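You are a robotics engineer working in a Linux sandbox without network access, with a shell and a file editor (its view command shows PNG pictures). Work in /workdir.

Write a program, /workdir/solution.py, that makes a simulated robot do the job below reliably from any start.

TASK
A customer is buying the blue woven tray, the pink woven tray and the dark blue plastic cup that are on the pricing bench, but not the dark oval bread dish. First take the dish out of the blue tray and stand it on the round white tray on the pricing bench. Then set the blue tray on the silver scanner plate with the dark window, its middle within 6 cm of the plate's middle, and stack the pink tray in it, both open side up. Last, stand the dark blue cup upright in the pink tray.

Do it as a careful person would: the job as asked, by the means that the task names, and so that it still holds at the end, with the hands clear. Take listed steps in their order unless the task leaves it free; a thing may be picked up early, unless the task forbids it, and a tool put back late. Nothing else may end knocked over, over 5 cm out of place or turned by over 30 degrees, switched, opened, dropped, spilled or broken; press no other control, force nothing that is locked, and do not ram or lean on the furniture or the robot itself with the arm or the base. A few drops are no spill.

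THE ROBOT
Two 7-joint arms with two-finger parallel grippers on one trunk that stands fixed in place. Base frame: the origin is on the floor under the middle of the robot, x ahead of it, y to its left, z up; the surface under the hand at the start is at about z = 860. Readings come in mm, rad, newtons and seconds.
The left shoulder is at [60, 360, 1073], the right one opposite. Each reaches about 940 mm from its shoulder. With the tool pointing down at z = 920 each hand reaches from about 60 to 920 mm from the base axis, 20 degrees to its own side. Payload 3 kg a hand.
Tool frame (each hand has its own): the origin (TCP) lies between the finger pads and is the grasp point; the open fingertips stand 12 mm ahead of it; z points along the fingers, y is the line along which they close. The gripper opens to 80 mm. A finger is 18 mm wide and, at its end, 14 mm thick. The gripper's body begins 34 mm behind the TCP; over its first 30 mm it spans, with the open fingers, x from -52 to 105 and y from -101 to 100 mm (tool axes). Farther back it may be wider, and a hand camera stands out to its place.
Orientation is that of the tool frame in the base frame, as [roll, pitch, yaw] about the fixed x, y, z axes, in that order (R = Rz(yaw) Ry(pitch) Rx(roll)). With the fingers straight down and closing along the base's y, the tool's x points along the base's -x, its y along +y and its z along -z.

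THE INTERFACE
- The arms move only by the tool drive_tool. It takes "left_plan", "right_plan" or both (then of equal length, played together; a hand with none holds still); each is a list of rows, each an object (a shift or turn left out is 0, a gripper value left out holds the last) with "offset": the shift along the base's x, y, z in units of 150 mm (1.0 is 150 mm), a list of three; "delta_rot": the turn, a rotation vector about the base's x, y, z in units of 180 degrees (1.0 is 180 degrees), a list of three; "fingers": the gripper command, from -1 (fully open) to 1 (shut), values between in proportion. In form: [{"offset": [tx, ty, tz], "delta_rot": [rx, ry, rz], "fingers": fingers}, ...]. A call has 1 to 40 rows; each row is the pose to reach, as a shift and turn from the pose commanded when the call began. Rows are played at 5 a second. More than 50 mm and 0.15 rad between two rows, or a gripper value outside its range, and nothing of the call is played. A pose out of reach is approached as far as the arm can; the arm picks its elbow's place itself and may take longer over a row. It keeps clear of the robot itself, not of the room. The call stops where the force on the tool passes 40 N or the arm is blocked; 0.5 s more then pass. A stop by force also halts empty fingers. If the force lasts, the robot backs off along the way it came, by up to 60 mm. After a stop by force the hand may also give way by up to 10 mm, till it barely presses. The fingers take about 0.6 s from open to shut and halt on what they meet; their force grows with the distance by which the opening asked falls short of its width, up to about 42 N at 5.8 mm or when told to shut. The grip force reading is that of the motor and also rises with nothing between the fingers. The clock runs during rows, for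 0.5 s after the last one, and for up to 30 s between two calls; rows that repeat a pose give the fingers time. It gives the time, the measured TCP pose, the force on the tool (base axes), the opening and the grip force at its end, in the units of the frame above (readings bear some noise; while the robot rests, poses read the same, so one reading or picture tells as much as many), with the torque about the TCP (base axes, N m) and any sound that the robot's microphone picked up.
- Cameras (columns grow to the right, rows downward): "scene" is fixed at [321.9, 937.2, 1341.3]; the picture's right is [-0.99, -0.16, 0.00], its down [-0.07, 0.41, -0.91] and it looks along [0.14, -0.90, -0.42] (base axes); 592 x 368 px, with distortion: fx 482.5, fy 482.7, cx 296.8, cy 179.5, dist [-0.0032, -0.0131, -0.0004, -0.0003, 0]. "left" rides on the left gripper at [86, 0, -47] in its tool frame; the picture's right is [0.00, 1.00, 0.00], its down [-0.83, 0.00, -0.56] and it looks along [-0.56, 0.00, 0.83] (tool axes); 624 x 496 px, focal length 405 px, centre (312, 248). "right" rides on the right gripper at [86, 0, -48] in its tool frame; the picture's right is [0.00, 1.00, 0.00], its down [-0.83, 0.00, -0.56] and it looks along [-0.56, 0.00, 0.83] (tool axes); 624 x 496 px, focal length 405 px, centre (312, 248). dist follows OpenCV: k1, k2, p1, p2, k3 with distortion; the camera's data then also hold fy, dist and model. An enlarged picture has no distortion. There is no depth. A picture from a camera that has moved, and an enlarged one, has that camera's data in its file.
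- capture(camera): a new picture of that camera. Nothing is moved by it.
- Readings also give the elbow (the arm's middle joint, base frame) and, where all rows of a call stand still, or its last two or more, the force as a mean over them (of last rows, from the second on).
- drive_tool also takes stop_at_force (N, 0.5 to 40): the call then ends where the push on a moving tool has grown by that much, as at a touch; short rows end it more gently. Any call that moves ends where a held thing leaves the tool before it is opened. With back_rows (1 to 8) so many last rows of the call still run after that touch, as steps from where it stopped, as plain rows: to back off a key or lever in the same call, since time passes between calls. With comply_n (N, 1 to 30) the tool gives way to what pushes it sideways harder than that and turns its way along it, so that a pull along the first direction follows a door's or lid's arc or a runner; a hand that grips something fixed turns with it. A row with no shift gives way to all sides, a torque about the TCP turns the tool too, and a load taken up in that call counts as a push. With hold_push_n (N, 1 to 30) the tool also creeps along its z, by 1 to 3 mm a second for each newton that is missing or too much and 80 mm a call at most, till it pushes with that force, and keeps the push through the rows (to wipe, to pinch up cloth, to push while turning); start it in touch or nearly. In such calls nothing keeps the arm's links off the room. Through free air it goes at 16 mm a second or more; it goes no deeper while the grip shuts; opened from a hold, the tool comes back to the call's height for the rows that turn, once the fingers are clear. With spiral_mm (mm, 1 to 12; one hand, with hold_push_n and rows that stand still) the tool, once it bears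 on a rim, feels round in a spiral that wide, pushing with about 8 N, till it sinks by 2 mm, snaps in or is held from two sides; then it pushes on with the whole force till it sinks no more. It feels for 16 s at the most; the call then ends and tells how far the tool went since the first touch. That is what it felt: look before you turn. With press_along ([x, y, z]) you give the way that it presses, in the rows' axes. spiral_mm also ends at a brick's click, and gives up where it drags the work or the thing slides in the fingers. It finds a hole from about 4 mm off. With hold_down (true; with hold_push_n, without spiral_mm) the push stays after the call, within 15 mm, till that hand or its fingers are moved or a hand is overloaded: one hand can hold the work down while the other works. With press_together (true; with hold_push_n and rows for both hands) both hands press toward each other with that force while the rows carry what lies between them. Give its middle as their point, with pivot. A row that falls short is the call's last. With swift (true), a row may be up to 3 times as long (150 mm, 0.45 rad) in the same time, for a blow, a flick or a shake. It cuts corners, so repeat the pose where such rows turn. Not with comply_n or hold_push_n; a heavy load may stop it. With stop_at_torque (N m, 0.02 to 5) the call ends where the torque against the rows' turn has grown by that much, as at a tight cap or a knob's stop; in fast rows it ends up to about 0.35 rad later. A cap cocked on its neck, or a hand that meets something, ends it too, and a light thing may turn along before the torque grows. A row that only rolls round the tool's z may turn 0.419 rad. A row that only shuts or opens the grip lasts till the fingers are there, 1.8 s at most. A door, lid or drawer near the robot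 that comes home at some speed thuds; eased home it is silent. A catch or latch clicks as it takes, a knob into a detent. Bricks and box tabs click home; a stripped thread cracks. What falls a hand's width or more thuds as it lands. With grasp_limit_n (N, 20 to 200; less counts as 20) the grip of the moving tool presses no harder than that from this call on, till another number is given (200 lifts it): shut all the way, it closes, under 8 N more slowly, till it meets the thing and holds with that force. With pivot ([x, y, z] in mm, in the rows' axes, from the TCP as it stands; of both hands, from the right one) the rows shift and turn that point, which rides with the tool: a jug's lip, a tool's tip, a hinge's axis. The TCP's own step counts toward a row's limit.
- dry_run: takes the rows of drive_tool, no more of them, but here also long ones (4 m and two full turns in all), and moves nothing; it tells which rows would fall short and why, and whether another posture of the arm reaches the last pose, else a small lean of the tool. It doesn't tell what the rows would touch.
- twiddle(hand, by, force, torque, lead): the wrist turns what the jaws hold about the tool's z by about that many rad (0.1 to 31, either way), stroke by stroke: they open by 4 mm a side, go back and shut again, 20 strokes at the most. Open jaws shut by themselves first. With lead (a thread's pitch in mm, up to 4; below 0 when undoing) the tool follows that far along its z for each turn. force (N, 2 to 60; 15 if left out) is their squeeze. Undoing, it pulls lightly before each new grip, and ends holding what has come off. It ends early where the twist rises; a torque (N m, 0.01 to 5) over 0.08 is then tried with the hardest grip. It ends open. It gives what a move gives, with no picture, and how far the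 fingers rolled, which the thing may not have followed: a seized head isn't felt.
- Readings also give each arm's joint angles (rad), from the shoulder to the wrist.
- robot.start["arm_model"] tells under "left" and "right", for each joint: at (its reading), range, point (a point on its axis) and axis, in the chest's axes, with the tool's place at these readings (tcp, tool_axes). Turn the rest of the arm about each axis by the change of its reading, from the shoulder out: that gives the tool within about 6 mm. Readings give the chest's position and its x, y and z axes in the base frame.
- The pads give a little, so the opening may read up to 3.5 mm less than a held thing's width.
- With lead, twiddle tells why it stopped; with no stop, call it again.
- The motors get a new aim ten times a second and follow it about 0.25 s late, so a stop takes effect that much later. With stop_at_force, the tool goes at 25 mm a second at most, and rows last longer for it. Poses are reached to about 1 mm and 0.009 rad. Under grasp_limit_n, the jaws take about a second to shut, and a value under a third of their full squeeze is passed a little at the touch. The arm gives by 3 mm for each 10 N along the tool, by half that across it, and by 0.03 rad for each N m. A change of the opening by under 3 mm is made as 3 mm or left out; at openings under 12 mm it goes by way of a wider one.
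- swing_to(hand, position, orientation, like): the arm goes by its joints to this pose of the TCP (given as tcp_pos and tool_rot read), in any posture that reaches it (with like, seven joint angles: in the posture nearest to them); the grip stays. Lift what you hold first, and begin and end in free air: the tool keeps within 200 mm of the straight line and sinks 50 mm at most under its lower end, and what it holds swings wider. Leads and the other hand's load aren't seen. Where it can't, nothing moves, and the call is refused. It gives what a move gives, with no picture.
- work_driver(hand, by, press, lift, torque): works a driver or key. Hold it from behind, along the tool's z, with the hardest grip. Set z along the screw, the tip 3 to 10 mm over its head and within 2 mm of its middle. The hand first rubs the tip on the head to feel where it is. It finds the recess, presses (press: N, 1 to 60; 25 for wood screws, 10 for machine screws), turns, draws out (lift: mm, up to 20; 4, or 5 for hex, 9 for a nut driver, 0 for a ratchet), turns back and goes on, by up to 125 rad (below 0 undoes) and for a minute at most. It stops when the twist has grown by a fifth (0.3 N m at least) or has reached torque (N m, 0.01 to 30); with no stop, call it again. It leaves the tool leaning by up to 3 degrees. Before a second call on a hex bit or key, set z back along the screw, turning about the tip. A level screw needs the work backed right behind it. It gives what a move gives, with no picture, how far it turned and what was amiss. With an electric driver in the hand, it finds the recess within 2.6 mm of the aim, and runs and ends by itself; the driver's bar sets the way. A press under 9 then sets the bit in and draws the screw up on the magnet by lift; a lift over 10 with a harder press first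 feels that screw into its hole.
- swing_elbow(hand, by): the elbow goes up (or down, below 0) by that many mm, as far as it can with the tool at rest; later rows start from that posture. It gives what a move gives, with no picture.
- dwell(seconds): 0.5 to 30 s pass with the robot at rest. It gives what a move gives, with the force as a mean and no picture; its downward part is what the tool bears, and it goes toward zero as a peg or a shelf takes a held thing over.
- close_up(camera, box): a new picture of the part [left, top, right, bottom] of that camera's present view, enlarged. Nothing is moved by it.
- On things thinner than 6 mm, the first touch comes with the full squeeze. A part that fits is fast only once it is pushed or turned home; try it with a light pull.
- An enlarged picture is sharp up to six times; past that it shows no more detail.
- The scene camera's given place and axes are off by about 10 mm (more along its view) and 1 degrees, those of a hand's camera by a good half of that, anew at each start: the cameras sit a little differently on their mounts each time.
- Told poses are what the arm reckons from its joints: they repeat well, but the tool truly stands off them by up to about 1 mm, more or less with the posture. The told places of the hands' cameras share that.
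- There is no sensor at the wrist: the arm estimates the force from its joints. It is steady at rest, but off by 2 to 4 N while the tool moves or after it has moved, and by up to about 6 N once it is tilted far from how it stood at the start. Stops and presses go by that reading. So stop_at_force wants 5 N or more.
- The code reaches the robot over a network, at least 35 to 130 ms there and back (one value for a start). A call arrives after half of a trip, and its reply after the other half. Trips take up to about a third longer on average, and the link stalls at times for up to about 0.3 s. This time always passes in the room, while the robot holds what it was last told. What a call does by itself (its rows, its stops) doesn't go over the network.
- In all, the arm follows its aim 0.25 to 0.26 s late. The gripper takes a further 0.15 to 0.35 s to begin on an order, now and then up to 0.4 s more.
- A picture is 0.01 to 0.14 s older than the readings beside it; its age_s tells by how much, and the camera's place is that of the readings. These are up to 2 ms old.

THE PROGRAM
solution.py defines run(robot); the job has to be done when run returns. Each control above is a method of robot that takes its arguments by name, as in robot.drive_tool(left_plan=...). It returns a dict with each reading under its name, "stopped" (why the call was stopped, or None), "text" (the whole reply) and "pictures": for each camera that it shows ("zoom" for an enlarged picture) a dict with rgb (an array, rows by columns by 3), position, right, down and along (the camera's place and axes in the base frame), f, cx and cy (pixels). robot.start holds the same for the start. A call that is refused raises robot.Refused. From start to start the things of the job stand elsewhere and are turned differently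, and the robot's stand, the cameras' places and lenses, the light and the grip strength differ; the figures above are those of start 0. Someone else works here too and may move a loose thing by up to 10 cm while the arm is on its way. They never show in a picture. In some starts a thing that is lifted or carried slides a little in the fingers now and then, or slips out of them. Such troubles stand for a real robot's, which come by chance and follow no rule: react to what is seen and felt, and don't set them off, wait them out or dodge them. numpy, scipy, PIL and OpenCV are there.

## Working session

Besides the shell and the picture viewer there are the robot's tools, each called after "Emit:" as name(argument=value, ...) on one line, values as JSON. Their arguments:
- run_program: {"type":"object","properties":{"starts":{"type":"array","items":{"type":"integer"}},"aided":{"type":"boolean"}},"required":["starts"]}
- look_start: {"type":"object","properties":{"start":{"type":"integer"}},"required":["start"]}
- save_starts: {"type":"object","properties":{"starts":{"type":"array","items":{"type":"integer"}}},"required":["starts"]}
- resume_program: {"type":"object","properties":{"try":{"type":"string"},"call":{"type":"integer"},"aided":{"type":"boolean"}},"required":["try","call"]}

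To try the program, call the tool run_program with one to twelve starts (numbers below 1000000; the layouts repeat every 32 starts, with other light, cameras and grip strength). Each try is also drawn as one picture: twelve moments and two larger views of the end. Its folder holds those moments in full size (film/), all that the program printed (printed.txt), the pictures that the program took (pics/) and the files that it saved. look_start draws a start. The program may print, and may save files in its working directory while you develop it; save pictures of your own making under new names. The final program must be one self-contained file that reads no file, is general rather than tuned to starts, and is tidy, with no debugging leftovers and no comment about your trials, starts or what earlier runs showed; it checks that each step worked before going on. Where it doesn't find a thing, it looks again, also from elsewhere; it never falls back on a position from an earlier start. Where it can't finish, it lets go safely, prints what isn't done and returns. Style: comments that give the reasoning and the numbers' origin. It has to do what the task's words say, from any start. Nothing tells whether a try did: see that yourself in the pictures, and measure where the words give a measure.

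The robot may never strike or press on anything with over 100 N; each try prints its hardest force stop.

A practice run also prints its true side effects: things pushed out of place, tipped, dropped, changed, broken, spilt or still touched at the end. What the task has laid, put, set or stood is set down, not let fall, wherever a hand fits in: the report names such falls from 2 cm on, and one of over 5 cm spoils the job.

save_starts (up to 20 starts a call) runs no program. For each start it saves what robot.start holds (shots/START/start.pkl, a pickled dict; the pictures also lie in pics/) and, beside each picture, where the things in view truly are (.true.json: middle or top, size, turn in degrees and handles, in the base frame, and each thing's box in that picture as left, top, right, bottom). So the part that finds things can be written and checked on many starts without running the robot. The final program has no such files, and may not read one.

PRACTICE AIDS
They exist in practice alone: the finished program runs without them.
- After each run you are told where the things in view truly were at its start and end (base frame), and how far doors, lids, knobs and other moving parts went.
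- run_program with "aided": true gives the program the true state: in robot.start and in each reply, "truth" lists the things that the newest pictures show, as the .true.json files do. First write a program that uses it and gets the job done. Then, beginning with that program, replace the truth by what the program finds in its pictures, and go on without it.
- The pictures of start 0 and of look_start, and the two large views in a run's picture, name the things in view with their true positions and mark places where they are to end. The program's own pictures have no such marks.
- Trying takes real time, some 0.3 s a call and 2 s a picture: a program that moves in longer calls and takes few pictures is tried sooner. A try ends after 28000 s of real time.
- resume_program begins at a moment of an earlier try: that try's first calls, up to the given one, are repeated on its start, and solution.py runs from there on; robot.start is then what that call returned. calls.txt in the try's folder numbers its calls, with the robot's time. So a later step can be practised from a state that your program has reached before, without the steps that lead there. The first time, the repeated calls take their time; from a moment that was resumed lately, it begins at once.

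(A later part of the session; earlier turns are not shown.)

View /workdir/runs/029_start310/film.png

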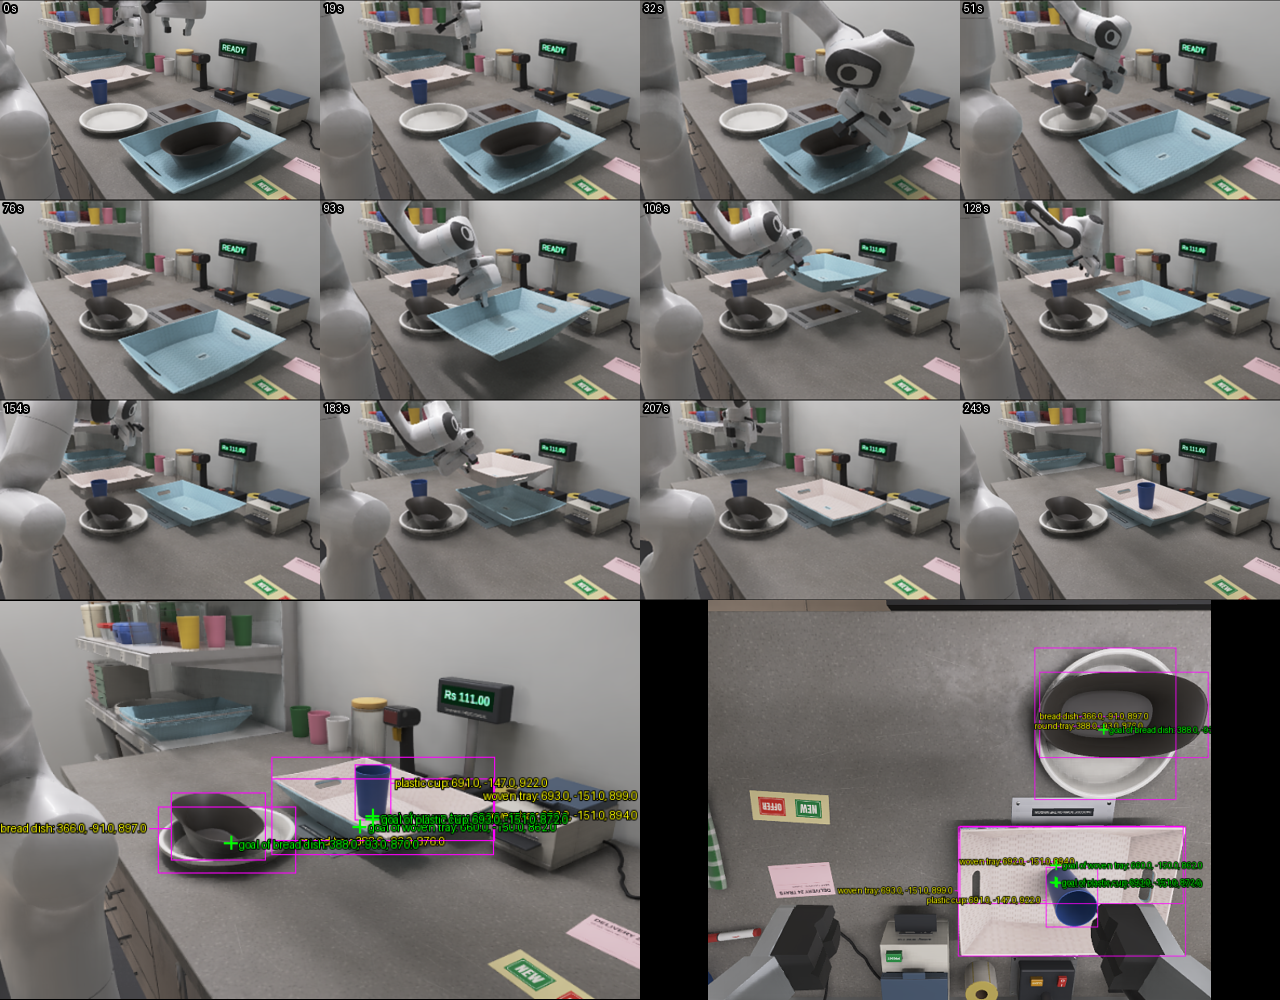

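Emit:
run_program(starts=[312,313,314,315,316,317,318,319,320,321,322,323])

```text
start 312: the program ran to its end; ended at 124 s after 94 calls; force stops 0; side effects: bread dish tipped; picture: runs/030_start312/film.png
truly, at the start (base frame, mm): bread dish middle [600.0, -410.0, 898.0], turned 0.0 degrees; round tray middle [506.0, -112.0, 876.0], turned 10.0 degrees; woven tray middle [600.0, -410.0, 891.0], turned -90.0 degrees; scanner plate top [760.0, -100.0, 862.0], turned -90.0 degrees; woven tray middle [717.0, 355.0, 891.0], turned 57.0 degrees; plastic cup middle [401.0, 103.0, 910.0], turned 98.0 degrees; new tray top [717.0, 355.0, 864.0], turned 57.0 degrees; promotion sticker middle [642.0, -595.0, 861.0], turned -94.0 degrees; backing card middle [640.0, -630.0, 860.0], turned -94.0 degrees; promotion sticker middle [638.0, -665.0, 861.0], turned -94.0 degrees
truly, at the end (base frame, mm): bread dish middle [481.0, -103.0, 914.0], turned 90.0 degrees; round tray middle [504.0, -112.0, 876.0], turned 10.0 degrees; woven tray middle [677.0, -173.0, 916.0], turned -138.0 degrees; scanner plate top [760.0, -100.0, 862.0], turned -90.0 degrees; woven tray middle [717.0, 355.0, 891.0], turned 57.0 degrees; plastic cup middle [401.0, 103.0, 910.0], turned 98.0 degrees; new tray top [717.0, 355.0, 864.0], turned 57.0 degrees
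truly, parts that move: barcode scanner trigger turns from 0 (shut) to 12 (open) degrees: -0 at the start, -0 to -0 on the way, -0 at the end; price checker switch turns from -12 (shut) to 12 (open) degrees: 12 at the start, 12 to 12 on the way, 12 at the end; print key slides from 0 (shut) to 3 (open) mm: -0 at the start, -0 to -0 on the way, -0 at the end; printer lid turns from 0 (shut) to 95 (open) degrees: -0 at the start, -0 to -0 on the way, -0 at the end; clear key slides from 0 (shut) to 3 (open) mm: -0 at the start, -0 to -0 on the way, -0 at the end
Setback: the blue tray is not where the fingers should hold it.
Setback: no clear grip on the bread dish is in reach.
Setback: the bread dish is not to be seen.
Setback: no clear grip on the bread dish is in reach.
Not done: stand the bread dish on the round white tray.
Not done: set the blue tray on the scanner plate.
Not done: stack the pink tray in the blue one.
Not done: stand the cup in the pink tray.

start 313: the program ran to its end; ended at 199 s after 148 calls; force stops 0; side effects: none; picture: runs/030_start313/film.png
truly, at the start (base frame, mm): bread dish middle [550.0, -360.0, 898.0], turned 0.0 degrees; round tray middle [389.0, -27.0, 876.0], turned 87.0 degrees; woven tray middle [550.0, -360.0, 891.0], turned -90.0 degrees; scanner plate top [710.0, -50.0, 862.0], turned -90.0 degrees; woven tray middle [512.0, 450.0, 891.0], turned -81.0 degrees; plastic cup middle [317.0, 210.0, 910.0], turned -110.0 degrees; new tray top [512.0, 450.0, 864.0], turned -81.0 degrees
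truly, at the end (base frame, mm): bread dish middle [377.0, -26.0, 897.0], turned 90.0 degrees; round tray middle [389.0, -27.0, 876.0], turned 87.0 degrees; woven tray middle [712.0, -35.0, 894.0], turned -1.0 degrees; scanner plate top [710.0, -50.0, 862.0], turned -90.0 degrees; woven tray middle [713.0, -35.0, 899.0], turned 179.0 degrees; plastic cup middle [713.0, -35.0, 922.0], turned -50.0 degrees; new tray top [713.0, -35.0, 872.0], turned 179.0 degrees
truly, parts that move: barcode scanner trigger turns from 0 (shut) to 12 (open) degrees: -0 at the start, -0 to -0 on the way, -0 at the end; price checker switch turns from -12 (shut) to 12 (open) degrees: 12 at the start, 12 to 12 on the way, 12 at the end; clear key slides from 0 (shut) to 3 (open) mm: -0 at the start, -0 to -0 on the way, -0 at the end; print key slides from 0 (shut) to 3 (open) mm: -0 at the start, -0 to -0 on the way, -0 at the end; printer lid turns from 0 (shut) to 95 (open) degrees: -0 at the start, -0 to -0 on the way, -0 at the end; left stock cupboard door turns from 0 (shut) to 108 (open) degrees: 0 at the start, 0 to 0 on the way, 0 at the end; top label chest drawer slides from 0 (shut) to 655 (open) mm: 0 at the start, 0 to 0 on the way, 0 at the end; second label chest drawer slides from 0 (shut) to 655 (open) mm: 0 at the start, 0 to 0 on the way, 0 at the end
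All done.

start 314: the program ran to its end; ended at 220 s after 167 calls; force stops 0; side effects: none; picture: runs/030_start314/film.png
truly, at the start (base frame, mm): bread dish middle [600.0, -360.0, 898.0], turned 0.0 degrees; round tray middle [421.0, -20.0, 876.0], turned -172.0 degrees; woven tray middle [600.0, -360.0, 891.0], turned -90.0 degrees; scanner plate top [760.0, -50.0, 862.0], turned -90.0 degrees; woven tray middle [689.0, 495.0, 891.0], turned -20.0 degrees; plastic cup middle [396.0, 451.0, 910.0], turned 33.0 degrees; new tray top [689.0, 495.0, 864.0], turned -20.0 degrees; print key middle [913.0, -378.0, 949.0], slid to -0.0 (shut 0.0, open 3.0); top label chest drawer middle [644.0, 467.0, 741.0], slid to 0.0 (shut 0.0, open 655.0); ticket printer middle [965.0, -340.0, 902.0], turned -90.0 degrees
truly, at the end (base frame, mm): bread dish middle [414.0, -18.0, 897.0], turned 90.0 degrees; round tray middle [421.0, -20.0, 876.0], turned -172.0 degrees; woven tray middle [748.0, -36.0, 894.0], turned 0.0 degrees; scanner plate top [760.0, -50.0, 862.0], turned -90.0 degrees; woven tray middle [748.0, -36.0, 898.0], turned 0.0 degrees; plastic cup middle [749.0, -35.0, 921.0], turned 30.0 degrees; new tray top [748.0, -36.0, 871.0], turned 0.0 degrees
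truly, parts that move: print key slides from 0 (shut) to 3 (open) mm: -0 at the start, -0 to -0 on the way, -0 at the end; top label chest drawer slides from 0 (shut) to 655 (open) mm: 0 at the start, 0 to 0 on the way, 0 at the end; barcode scanner trigger turns from 0 (shut) to 12 (open) degrees: -0 at the start, -0 to -0 on the way, -0 at the end; price checker switch turns from -12 (shut) to 12 (open) degrees: 12 at the start, 12 to 12 on the way, 12 at the end; printer lid turns from 0 (shut) to 95 (open) degrees: -0 at the start, -0 to -0 on the way, -0 at the end; clear key slides from 0 (shut) to 3 (open) mm: -0 at the start, -0 to -0 on the way, -0 at the end; left stock cupboard door turns from 0 (shut) to 108 (open) degrees: 0 at the start, 0 to 0 on the way, 0 at the end; second label chest drawer slides from 0 (shut) to 655 (open) mm: 0 at the start, 0 to 0 on the way, 0 at the end
Setback: the dark blue cup slipped out of the fingers.
All done.

start 315: the program ran to its end; ended at 211 s after 147 calls; force stops 1, the hardest at 40 N; side effects: none; picture: runs/030_start315/film.png
truly, at the start (base frame, mm): bread dish middle [550.0, -460.0, 898.0], turned 0.0 degrees; round tray middle [435.0, -138.0, 876.0], turned -77.0 degrees; woven tray middle [550.0, -460.0, 891.0], turned -90.0 degrees; scanner plate top [710.0, -150.0, 862.0], turned -90.0 degrees; woven tray middle [670.0, 285.0, 891.0], turned 162.0 degrees; plastic cup middle [295.0, 319.0, 910.0], turned 20.0 degrees; new tray top [670.0, 285.0, 864.0], turned 162.0 degrees; print key middle [863.0, -478.0, 949.0], slid to -0.0 (shut 0.0, open 3.0)
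truly, at the end (base frame, mm): bread dish middle [413.0, -137.0, 897.0], turned 90.0 degrees; round tray middle [435.0, -138.0, 876.0], turned -77.0 degrees; woven tray middle [745.0, -165.0, 894.0], turned -172.0 degrees; scanner plate top [710.0, -150.0, 862.0], turned -90.0 degrees; woven tray middle [745.0, -165.0, 898.0], turned -172.0 degrees; plastic cup middle [742.0, -161.0, 921.0], turned 31.0 degrees; new tray top [745.0, -165.0, 871.0], turned -172.0 degrees
truly, parts that move: print key slides from 0 (shut) to 3 (open) mm: -0 at the start, -0 to -0 on the way, -0 at the end; barcode scanner trigger turns from 0 (shut) to 12 (open) degrees: -0 at the start, -0 to -0 on the way, -0 at the end; price checker switch turns from -12 (shut) to 12 (open) degrees: 12 at the start, 12 to 12 on the way, 12 at the end; clear key slides from 0 (shut) to 3 (open) mm: -0 at the start, -0 to -0 on the way, -0 at the end; printer lid turns from 0 (shut) to 95 (open) degrees: -0 at the start, -0 to -0 on the way, -0 at the end; top label chest drawer slides from 0 (shut) to 655 (open) mm: 0 at the start, 0 to 0 on the way, 0 at the end; second label chest drawer slides from 0 (shut) to 655 (open) mm: 0 at the start, 0 to 0 on the way, 0 at the end
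All done.

start 316: the program ran to its end; ended at 242 s after 173 calls; force stops 0; side effects: none; picture: runs/030_start316/film.png
truly, at the start (base frame, mm): bread dish middle [550.0, -410.0, 898.0], turned 0.0 degrees; round tray middle [391.0, -115.0, 876.0], turned 5.0 degrees; woven tray middle [550.0, -410.0, 891.0], turned -90.0 degrees; scanner plate top [710.0, -100.0, 862.0], turned -90.0 degrees; woven tray middle [608.0, 205.0, 891.0], turned 93.0 degrees; plastic cup middle [301.0, 190.0, 910.0], turned 83.0 degrees; new tray top [608.0, 205.0, 864.0], turned 93.0 degrees; promotion sticker middle [592.0, -595.0, 861.0], turned -94.0 degrees; backing card middle [590.0, -630.0, 860.0], turned -94.0 degrees; print key middle [863.0, -428.0, 949.0], slid to -0.0 (shut 0.0, open 3.0); promotion sticker middle [587.0, -665.0, 861.0], turned -94.0 degrees
truly, at the end (base frame, mm): bread dish middle [378.0, -114.0, 897.0], turned 90.0 degrees; round tray middle [391.0, -115.0, 876.0], turned 5.0 degrees; woven tray middle [712.0, -99.0, 894.0], turned 0.0 degrees; scanner plate top [710.0, -100.0, 862.0], turned -90.0 degrees; woven tray middle [713.0, -99.0, 899.0], turned -180.0 degrees; plastic cup middle [711.0, -96.0, 922.0], turned 82.0 degrees; new tray top [713.0, -99.0, 872.0], turned -180.0 degrees
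truly, parts that move: print key slides from 0 (shut) to 3 (open) mm: -0 at the start, -0 to -0 on the way, -0 at the end; barcode scanner trigger turns from 0 (shut) to 12 (open) degrees: -0 at the start, -0 to -0 on the way, -0 at the end; price checker switch turns from -12 (shut) to 12 (open) degrees: 12 at the start, 12 to 12 on the way, 12 at the end; printer lid turns from 0 (shut) to 95 (open) degrees: -0 at the start, -0 to -0 on the way, -0 at the end; clear key slides from 0 (shut) to 3 (open) mm: -0 at the start, -0 to -0 on the way, -0 at the end
All done.

start 317: the program ran to its end; ended at 260 s after 173 calls; force stops 0; side effects: none; picture: runs/030_start317/film.png
truly, at the start (base frame, mm): bread dish middle [500.0, -460.0, 898.0], turned 0.0 degrees; round tray middle [384.0, -128.0, 876.0], turned 167.0 degrees; woven tray middle [500.0, -460.0, 891.0], turned -90.0 degrees; scanner plate top [660.0, -150.0, 862.0], turned -90.0 degrees; woven tray middle [501.0, 251.0, 891.0], turned 179.0 degrees; plastic cup middle [295.0, 335.0, 910.0], turned 65.0 degrees; new tray top [501.0, 251.0, 864.0], turned 179.0 degrees
truly, at the end (base frame, mm): bread dish middle [362.0, -125.0, 897.0], turned 90.0 degrees; round tray middle [384.0, -128.0, 876.0], turned 167.0 degrees; woven tray middle [674.0, -163.0, 894.0], turned -165.0 degrees; scanner plate top [660.0, -150.0, 862.0], turned -90.0 degrees; woven tray middle [673.0, -163.0, 899.0], turned 15.0 degrees; plastic cup middle [671.0, -162.0, 922.0], turned 67.0 degrees; new tray top [673.0, -164.0, 872.0], turned 15.0 degrees
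truly, parts that move: price checker switch turns from -12 (shut) to 12 (open) degrees: 12 at the start, 12 to 12 on the way, 12 at the end; barcode scanner trigger turns from 0 (shut) to 12 (open) degrees: -0 at the start, -0 to -0 on the way, -0 at the end; print key slides from 0 (shut) to 3 (open) mm: -0 at the start, -0 to -0 on the way, -0 at the end; printer lid turns from 0 (shut) to 95 (open) degrees: -0 at the start, -0 to -0 on the way, -0 at the end; clear key slides from 0 (shut) to 3 (open) mm: -0 at the start, -0 to -0 on the way, -0 at the end
Setback: the dark blue cup is no longer where it was.
Setback: the dark blue cup is no longer where it was.
All done.

start 318: the program ran to its end; ended at 200 s after 146 calls; force stops 0; side effects: none; picture: runs/030_start318/film.png
truly, at the start (base frame, mm): bread dish middle [550.0, -460.0, 898.0], turned 0.0 degrees; round tray middle [357.0, -131.0, 876.0], turned 5.0 degrees; woven tray middle [550.0, -460.0, 891.0], turned -90.0 degrees; scanner plate top [710.0, -150.0, 862.0], turned -90.0 degrees; woven tray middle [592.0, 329.0, 891.0], turned -32.0 degrees; plastic cup middle [281.0, 122.0, 910.0], turned -92.0 degrees; new tray top [592.0, 329.0, 864.0], turned -32.0 degrees
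truly, at the end (base frame, mm): bread dish middle [355.0, -130.0, 897.0], turned 90.0 degrees; round tray middle [357.0, -131.0, 876.0], turned 5.0 degrees; woven tray middle [741.0, -151.0, 894.0], turned 0.0 degrees; scanner plate top [710.0, -150.0, 862.0], turned -90.0 degrees; woven tray middle [741.0, -151.0, 898.0], turned 0.0 degrees; plastic cup middle [740.0, -146.0, 921.0], turned -92.0 degrees; new tray top [741.0, -151.0, 871.0], turned 0.0 degrees
truly, parts that move: barcode scanner trigger turns from 0 (shut) to 12 (open) degrees: -0 at the start, -0 to -0 on the way, -0 at the end; price checker switch turns from -12 (shut) to 12 (open) degrees: 12 at the start, 12 to 12 on the way, 12 at the end; clear key slides from 0 (shut) to 3 (open) mm: -0 at the start, -0 to -0 on the way, -0 at the end; print key slides from 0 (shut) to 3 (open) mm: -0 at the start, -0 to -0 on the way, -0 at the end; printer lid turns from 0 (shut) to 95 (open) degrees: -0 at the start, -0 to -0 on the way, -0 at the end
All done.

start 319: the program ran to its end; ended at 197 s after 144 calls; force stops 0; side effects: none; picture: runs/030_start319/film.png
truly, at the start (base frame, mm): bread dish middle [600.0, -410.0, 898.0], turned 0.0 degrees; round tray middle [516.0, -72.0, 877.0], turned 114.0 degrees; woven tray middle [600.0, -410.0, 891.0], turned -90.0 degrees; scanner plate top [760.0, -100.0, 862.0], turned -90.0 degrees; woven tray middle [776.0, 412.0, 891.0], turned -156.0 degrees; plastic cup middle [339.0, 230.0, 910.0], turned -16.0 degrees; new tray top [776.0, 412.0, 864.0], turned -156.0 degrees
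truly, at the end (base frame, mm): bread dish middle [494.0, -70.0, 898.0], turned 90.0 degrees; round tray middle [516.0, -72.0, 877.0], turned 114.0 degrees; woven tray middle [806.0, -99.0, 893.0], turned -173.0 degrees; scanner plate top [760.0, -100.0, 862.0], turned -90.0 degrees; woven tray middle [806.0, -99.0, 898.0], turned -173.0 degrees; plastic cup middle [804.0, -96.0, 921.0], turned -8.0 degrees; new tray top [806.0, -99.0, 871.0], turned -173.0 degrees
truly, parts that move: barcode scanner trigger turns from 0 (shut) to 12 (open) degrees: -0 at the start, -0 to -0 on the way, -0 at the end; price checker switch turns from -12 (shut) to 12 (open) degrees: 12 at the start, 12 to 12 on the way, 12 at the end; print key slides from 0 (shut) to 3 (open) mm: -0 at the start, -0 to -0 on the way, -0 at the end; printer lid turns from 0 (shut) to 95 (open) degrees: -0 at the start, -0 to -0 on the way, -0 at the end; clear key slides from 0 (shut) to 3 (open) mm: -0 at the start, -0 to -0 on the way, -0 at the end; second label chest drawer slides from 0 (shut) to 655 (open) mm: 0 at the start, 0 to 0 on the way, 0 at the end; third label chest drawer slides from 0 (shut) to 655 (open) mm: 0 at the start, 0 to 0 on the way, 0 at the end
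All done.

start 320: the program ran to its end; ended at 206 s after 149 calls; force stops 0; side effects: none; picture: runs/030_start320/film.png
truly, at the start (base frame, mm): bread dish middle [550.0, -360.0, 898.0], turned 0.0 degrees; round tray middle [352.0, -43.0, 876.0], turned -2.0 degrees; woven tray middle [550.0, -360.0, 891.0], turned -90.0 degrees; scanner plate top [710.0, -50.0, 862.0], turned -90.0 degrees; woven tray middle [613.0, 312.0, 891.0], turned -98.0 degrees; plastic cup middle [305.0, 178.0, 910.0], turned -91.0 degrees; new tray top [613.0, 312.0, 864.0], turned -98.0 degrees; promotion sticker middle [592.0, -545.0, 861.0], turned -94.0 degrees; print key middle [863.0, -378.0, 949.0], slid to -0.0 (shut 0.0, open 3.0); barcode scanner trigger middle [956.0, 125.0, 985.0], turned to -0.0 degrees (shut 0.0, open 12.0); backing card middle [590.0, -580.0, 860.0], turned -94.0 degrees; barcode scanner middle [990.0, 125.0, 956.0], turned -90.0 degrees; ticket printer middle [915.0, -340.0, 902.0], turned -90.0 degrees; glass storage jar middle [1005.0, 300.0, 942.0], turned -80.0 degrees; delivery docket middle [750.0, -580.0, 860.0], turned -86.0 degrees; printer lid middle [966.0, -340.0, 958.0], turned to -0.0 degrees (shut 0.0, open 95.0)
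truly, at the end (base frame, mm): bread dish middle [351.0, -41.0, 897.0], turned 90.0 degrees; round tray middle [352.0, -43.0, 876.0], turned -2.0 degrees; woven tray middle [681.0, -80.0, 893.0], turned -15.0 degrees; scanner plate top [710.0, -50.0, 862.0], turned -90.0 degrees; woven tray middle [681.0, -80.0, 898.0], turned -15.0 degrees; plastic cup middle [681.0, -80.0, 921.0], turned -46.0 degrees; new tray top [681.0, -80.0, 871.0], turned -15.0 degrees
truly, parts that move: print key slides from 0 (shut) to 3 (open) mm: -0 at the start, -0 to -0 on the way, -0 at the end; barcode scanner trigger turns from 0 (shut) to 12 (open) degrees: -0 at the start, -0 to -0 on the way, -0 at the end; printer lid turns from 0 (shut) to 95 (open) degrees: -0 at the start, -0 to -0 on the way, -0 at the end; price checker switch turns from -12 (shut) to 12 (open) degrees: 12 at the start, 12 to 12 on the way, 12 at the end; clear key slides from 0 (shut) to 3 (open) mm: -0 at the start, -0 to -0 on the way, -0 at the end
All done.

start 321: the program ran to its end; ended at 212 s after 149 calls; force stops 0; side effects: none; picture: runs/030_start321/film.png
truly, at the start (base frame, mm): bread dish middle [500.0, -460.0, 898.0], turned 0.0 degrees; round tray middle [410.0, -152.0, 876.0], turned -89.0 degrees; woven tray middle [500.0, -460.0, 891.0], turned -90.0 degrees; scanner plate top [660.0, -150.0, 862.0], turned -90.0 degrees; woven tray middle [576.0, 424.0, 891.0], turned 80.0 degrees; plastic cup middle [246.0, 136.0, 910.0], turned -23.0 degrees; new tray top [576.0, 424.0, 864.0], turned 80.0 degrees; lid middle [955.0, 200.0, 1027.0], turned -80.0 degrees; print key middle [813.0, -478.0, 949.0], slid to -0.0 (shut 0.0, open 3.0); barcode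 scanner trigger middle [906.0, 25.0, 985.0], turned to -0.0 degrees (shut 0.0, open 12.0); barcode scanner middle [940.0, 25.0, 956.0], turned -90.0 degrees; glass storage jar middle [955.0, 200.0, 942.0], turned -80.0 degrees
truly, at the end (base frame, mm): bread dish middle [388.0, -151.0, 897.0], turned 90.0 degrees; round tray middle [410.0, -152.0, 876.0], turned -89.0 degrees; woven tray middle [704.0, -150.0, 894.0], turned -173.0 degrees; scanner plate top [660.0, -150.0, 862.0], turned -90.0 degrees; woven tray middle [704.0, -150.0, 899.0], turned 7.0 degrees; plastic cup middle [703.0, -150.0, 922.0], turned -17.0 degrees; new tray top [704.0, -150.0, 872.0], turned 7.0 degrees
truly, parts that move: print key slides from 0 (shut) to 3 (open) mm: -0 at the start, -0 to -0 on the way, -0 at the end; barcode scanner trigger turns from 0 (shut) to 12 (open) degrees: -0 at the start, -0 to -0 on the way, -0 at the end; price checker switch turns from -12 (shut) to 12 (open) degrees: 12 at the start, 12 to 12 on the way, 12 at the end; clear key slides from 0 (shut) to 3 (open) mm: -0 at the start, -0 to -0 on the way, -0 at the end; printer lid turns from 0 (shut) to 95 (open) degrees: -0 at the start, -0 to -0 on the way, -0 at the end
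All done.

start 322: the program ran to its end; ended at 199 s after 150 calls; force stops 0; side effects: none; picture: runs/030_start322/film.png
truly, at the start (base frame, mm): bread dish middle [550.0, -410.0, 898.0], turned 0.0 degrees; round tray middle [400.0, -100.0, 876.0], turned -90.0 degrees; woven tray middle [550.0, -410.0, 891.0], turned -90.0 degrees; scanner plate top [710.0, -100.0, 862.0], turned -90.0 degrees; woven tray middle [537.0, 293.0, 891.0], turned -2.0 degrees; plastic cup middle [306.0, 238.0, 910.0], turned 132.0 degrees; new tray top [537.0, 293.0, 864.0], turned -2.0 degrees
truly, at the end (base frame, mm): bread dish middle [384.0, -99.0, 897.0], turned 90.0 degrees; round tray middle [400.0, -100.0, 876.0], turned -90.0 degrees; woven tray middle [727.0, -114.0, 894.0], turned -165.0 degrees; scanner plate top [710.0, -100.0, 862.0], turned -90.0 degrees; woven tray middle [727.0, -114.0, 898.0], turned -165.0 degrees; plastic cup middle [727.0, -117.0, 921.0], turned 118.0 degrees; new tray top [727.0, -114.0, 871.0], turned -165.0 degrees
truly, parts that move: barcode scanner trigger turns from 0 (shut) to 12 (open) degrees: -0 at the start, -0 to -0 on the way, -0 at the end; price checker switch turns from -12 (shut) to 12 (open) degrees: 12 at the start, 12 to 12 on the way, 12 at the end; print key slides from 0 (shut) to 3 (open) mm: -0 at the start, -0 to -0 on the way, -0 at the end; printer lid turns from 0 (shut) to 95 (open) degrees: -0 at the start, -0 to -0 on the way, -0 at the end; clear key slides from 0 (shut) to 3 (open) mm: -0 at the start, -0 to -0 on the way, -0 at the end; top label chest drawer slides from 0 (shut) to 655 (open) mm: 0 at the start, 0 to 0 on the way, 0 at the end; second label chest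 drawer slides from 0 (shut) to 655 (open) mm: 0 at the start, 0 to 0 on the way, 0 at the end
All done.

start 323: the program ran to its end; ended at 194 s after 143 calls; force stops 0; side effects: none; picture: runs/030_start323/film.png
truly, at the start (base frame, mm): bread dish middle [600.0, -410.0, 898.0], turned 0.0 degrees; round tray middle [417.0, -83.0, 876.0], turned 70.0 degrees; woven tray middle [600.0, -410.0, 891.0], turned -90.0 degrees; scanner plate top [760.0, -100.0, 862.0], turned -90.0 degrees; woven tray middle [632.0, 378.0, 891.0], turned 12.0 degrees; plastic cup middle [375.0, 209.0, 910.0], turned -43.0 degrees; new tray top [632.0, 378.0, 864.0], turned 12.0 degrees; barcode scanner trigger middle [1006.0, 75.0, 985.0], turned to -0.0 degrees (shut 0.0, open 12.0); top label chest drawer middle [644.0, 417.0, 741.0], slid to 0.0 (shut 0.0, open 655.0)
truly, at the end (base frame, mm): bread dish middle [411.0, -82.0, 897.0], turned 90.0 degrees; round tray middle [417.0, -83.0, 876.0], turned 70.0 degrees; woven tray middle [746.0, -99.0, 893.0], turned 0.0 degrees; scanner plate top [760.0, -100.0, 862.0], turned -90.0 degrees; woven tray middle [746.0, -100.0, 898.0], turned 0.0 degrees; plastic cup middle [745.0, -96.0, 921.0], turned -44.0 degrees; new tray top [746.0, -100.0, 871.0], turned 0.0 degrees
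truly, parts that move: barcode scanner trigger turns from 0 (shut) to 12 (open) degrees: -0 at the start, -0 to -0 on the way, -0 at the end; top label chest drawer slides from 0 (shut) to 655 (open) mm: 0 at the start, 0 to 0 on the way, 0 at the end; price checker switch turns from -12 (shut) to 12 (open) degrees: 12 at the start, 12 to 12 on the way, 12 at the end; clear key slides from 0 (shut) to 3 (open) mm: -0 at the start, -0 to -0 on the way, -0 at the end; print key slides from 0 (shut) to 3 (open) mm: -0 at the start, -0 to -0 on the way, -0 at the end; printer lid turns from 0 (shut) to 95 (open) degrees: -0 at the start, -0 to -0 on the way, -0 at the end; left stock cupboard door turns from 0 (shut) to 108 (open) degrees: 0 at the start, 0 to 0 on the way, 0 at the end; second label chest drawer slides from 0 (shut) to 655 (open) mm: 0 at the start, 0 to 0 on the way, 0 at the end
All done.
```

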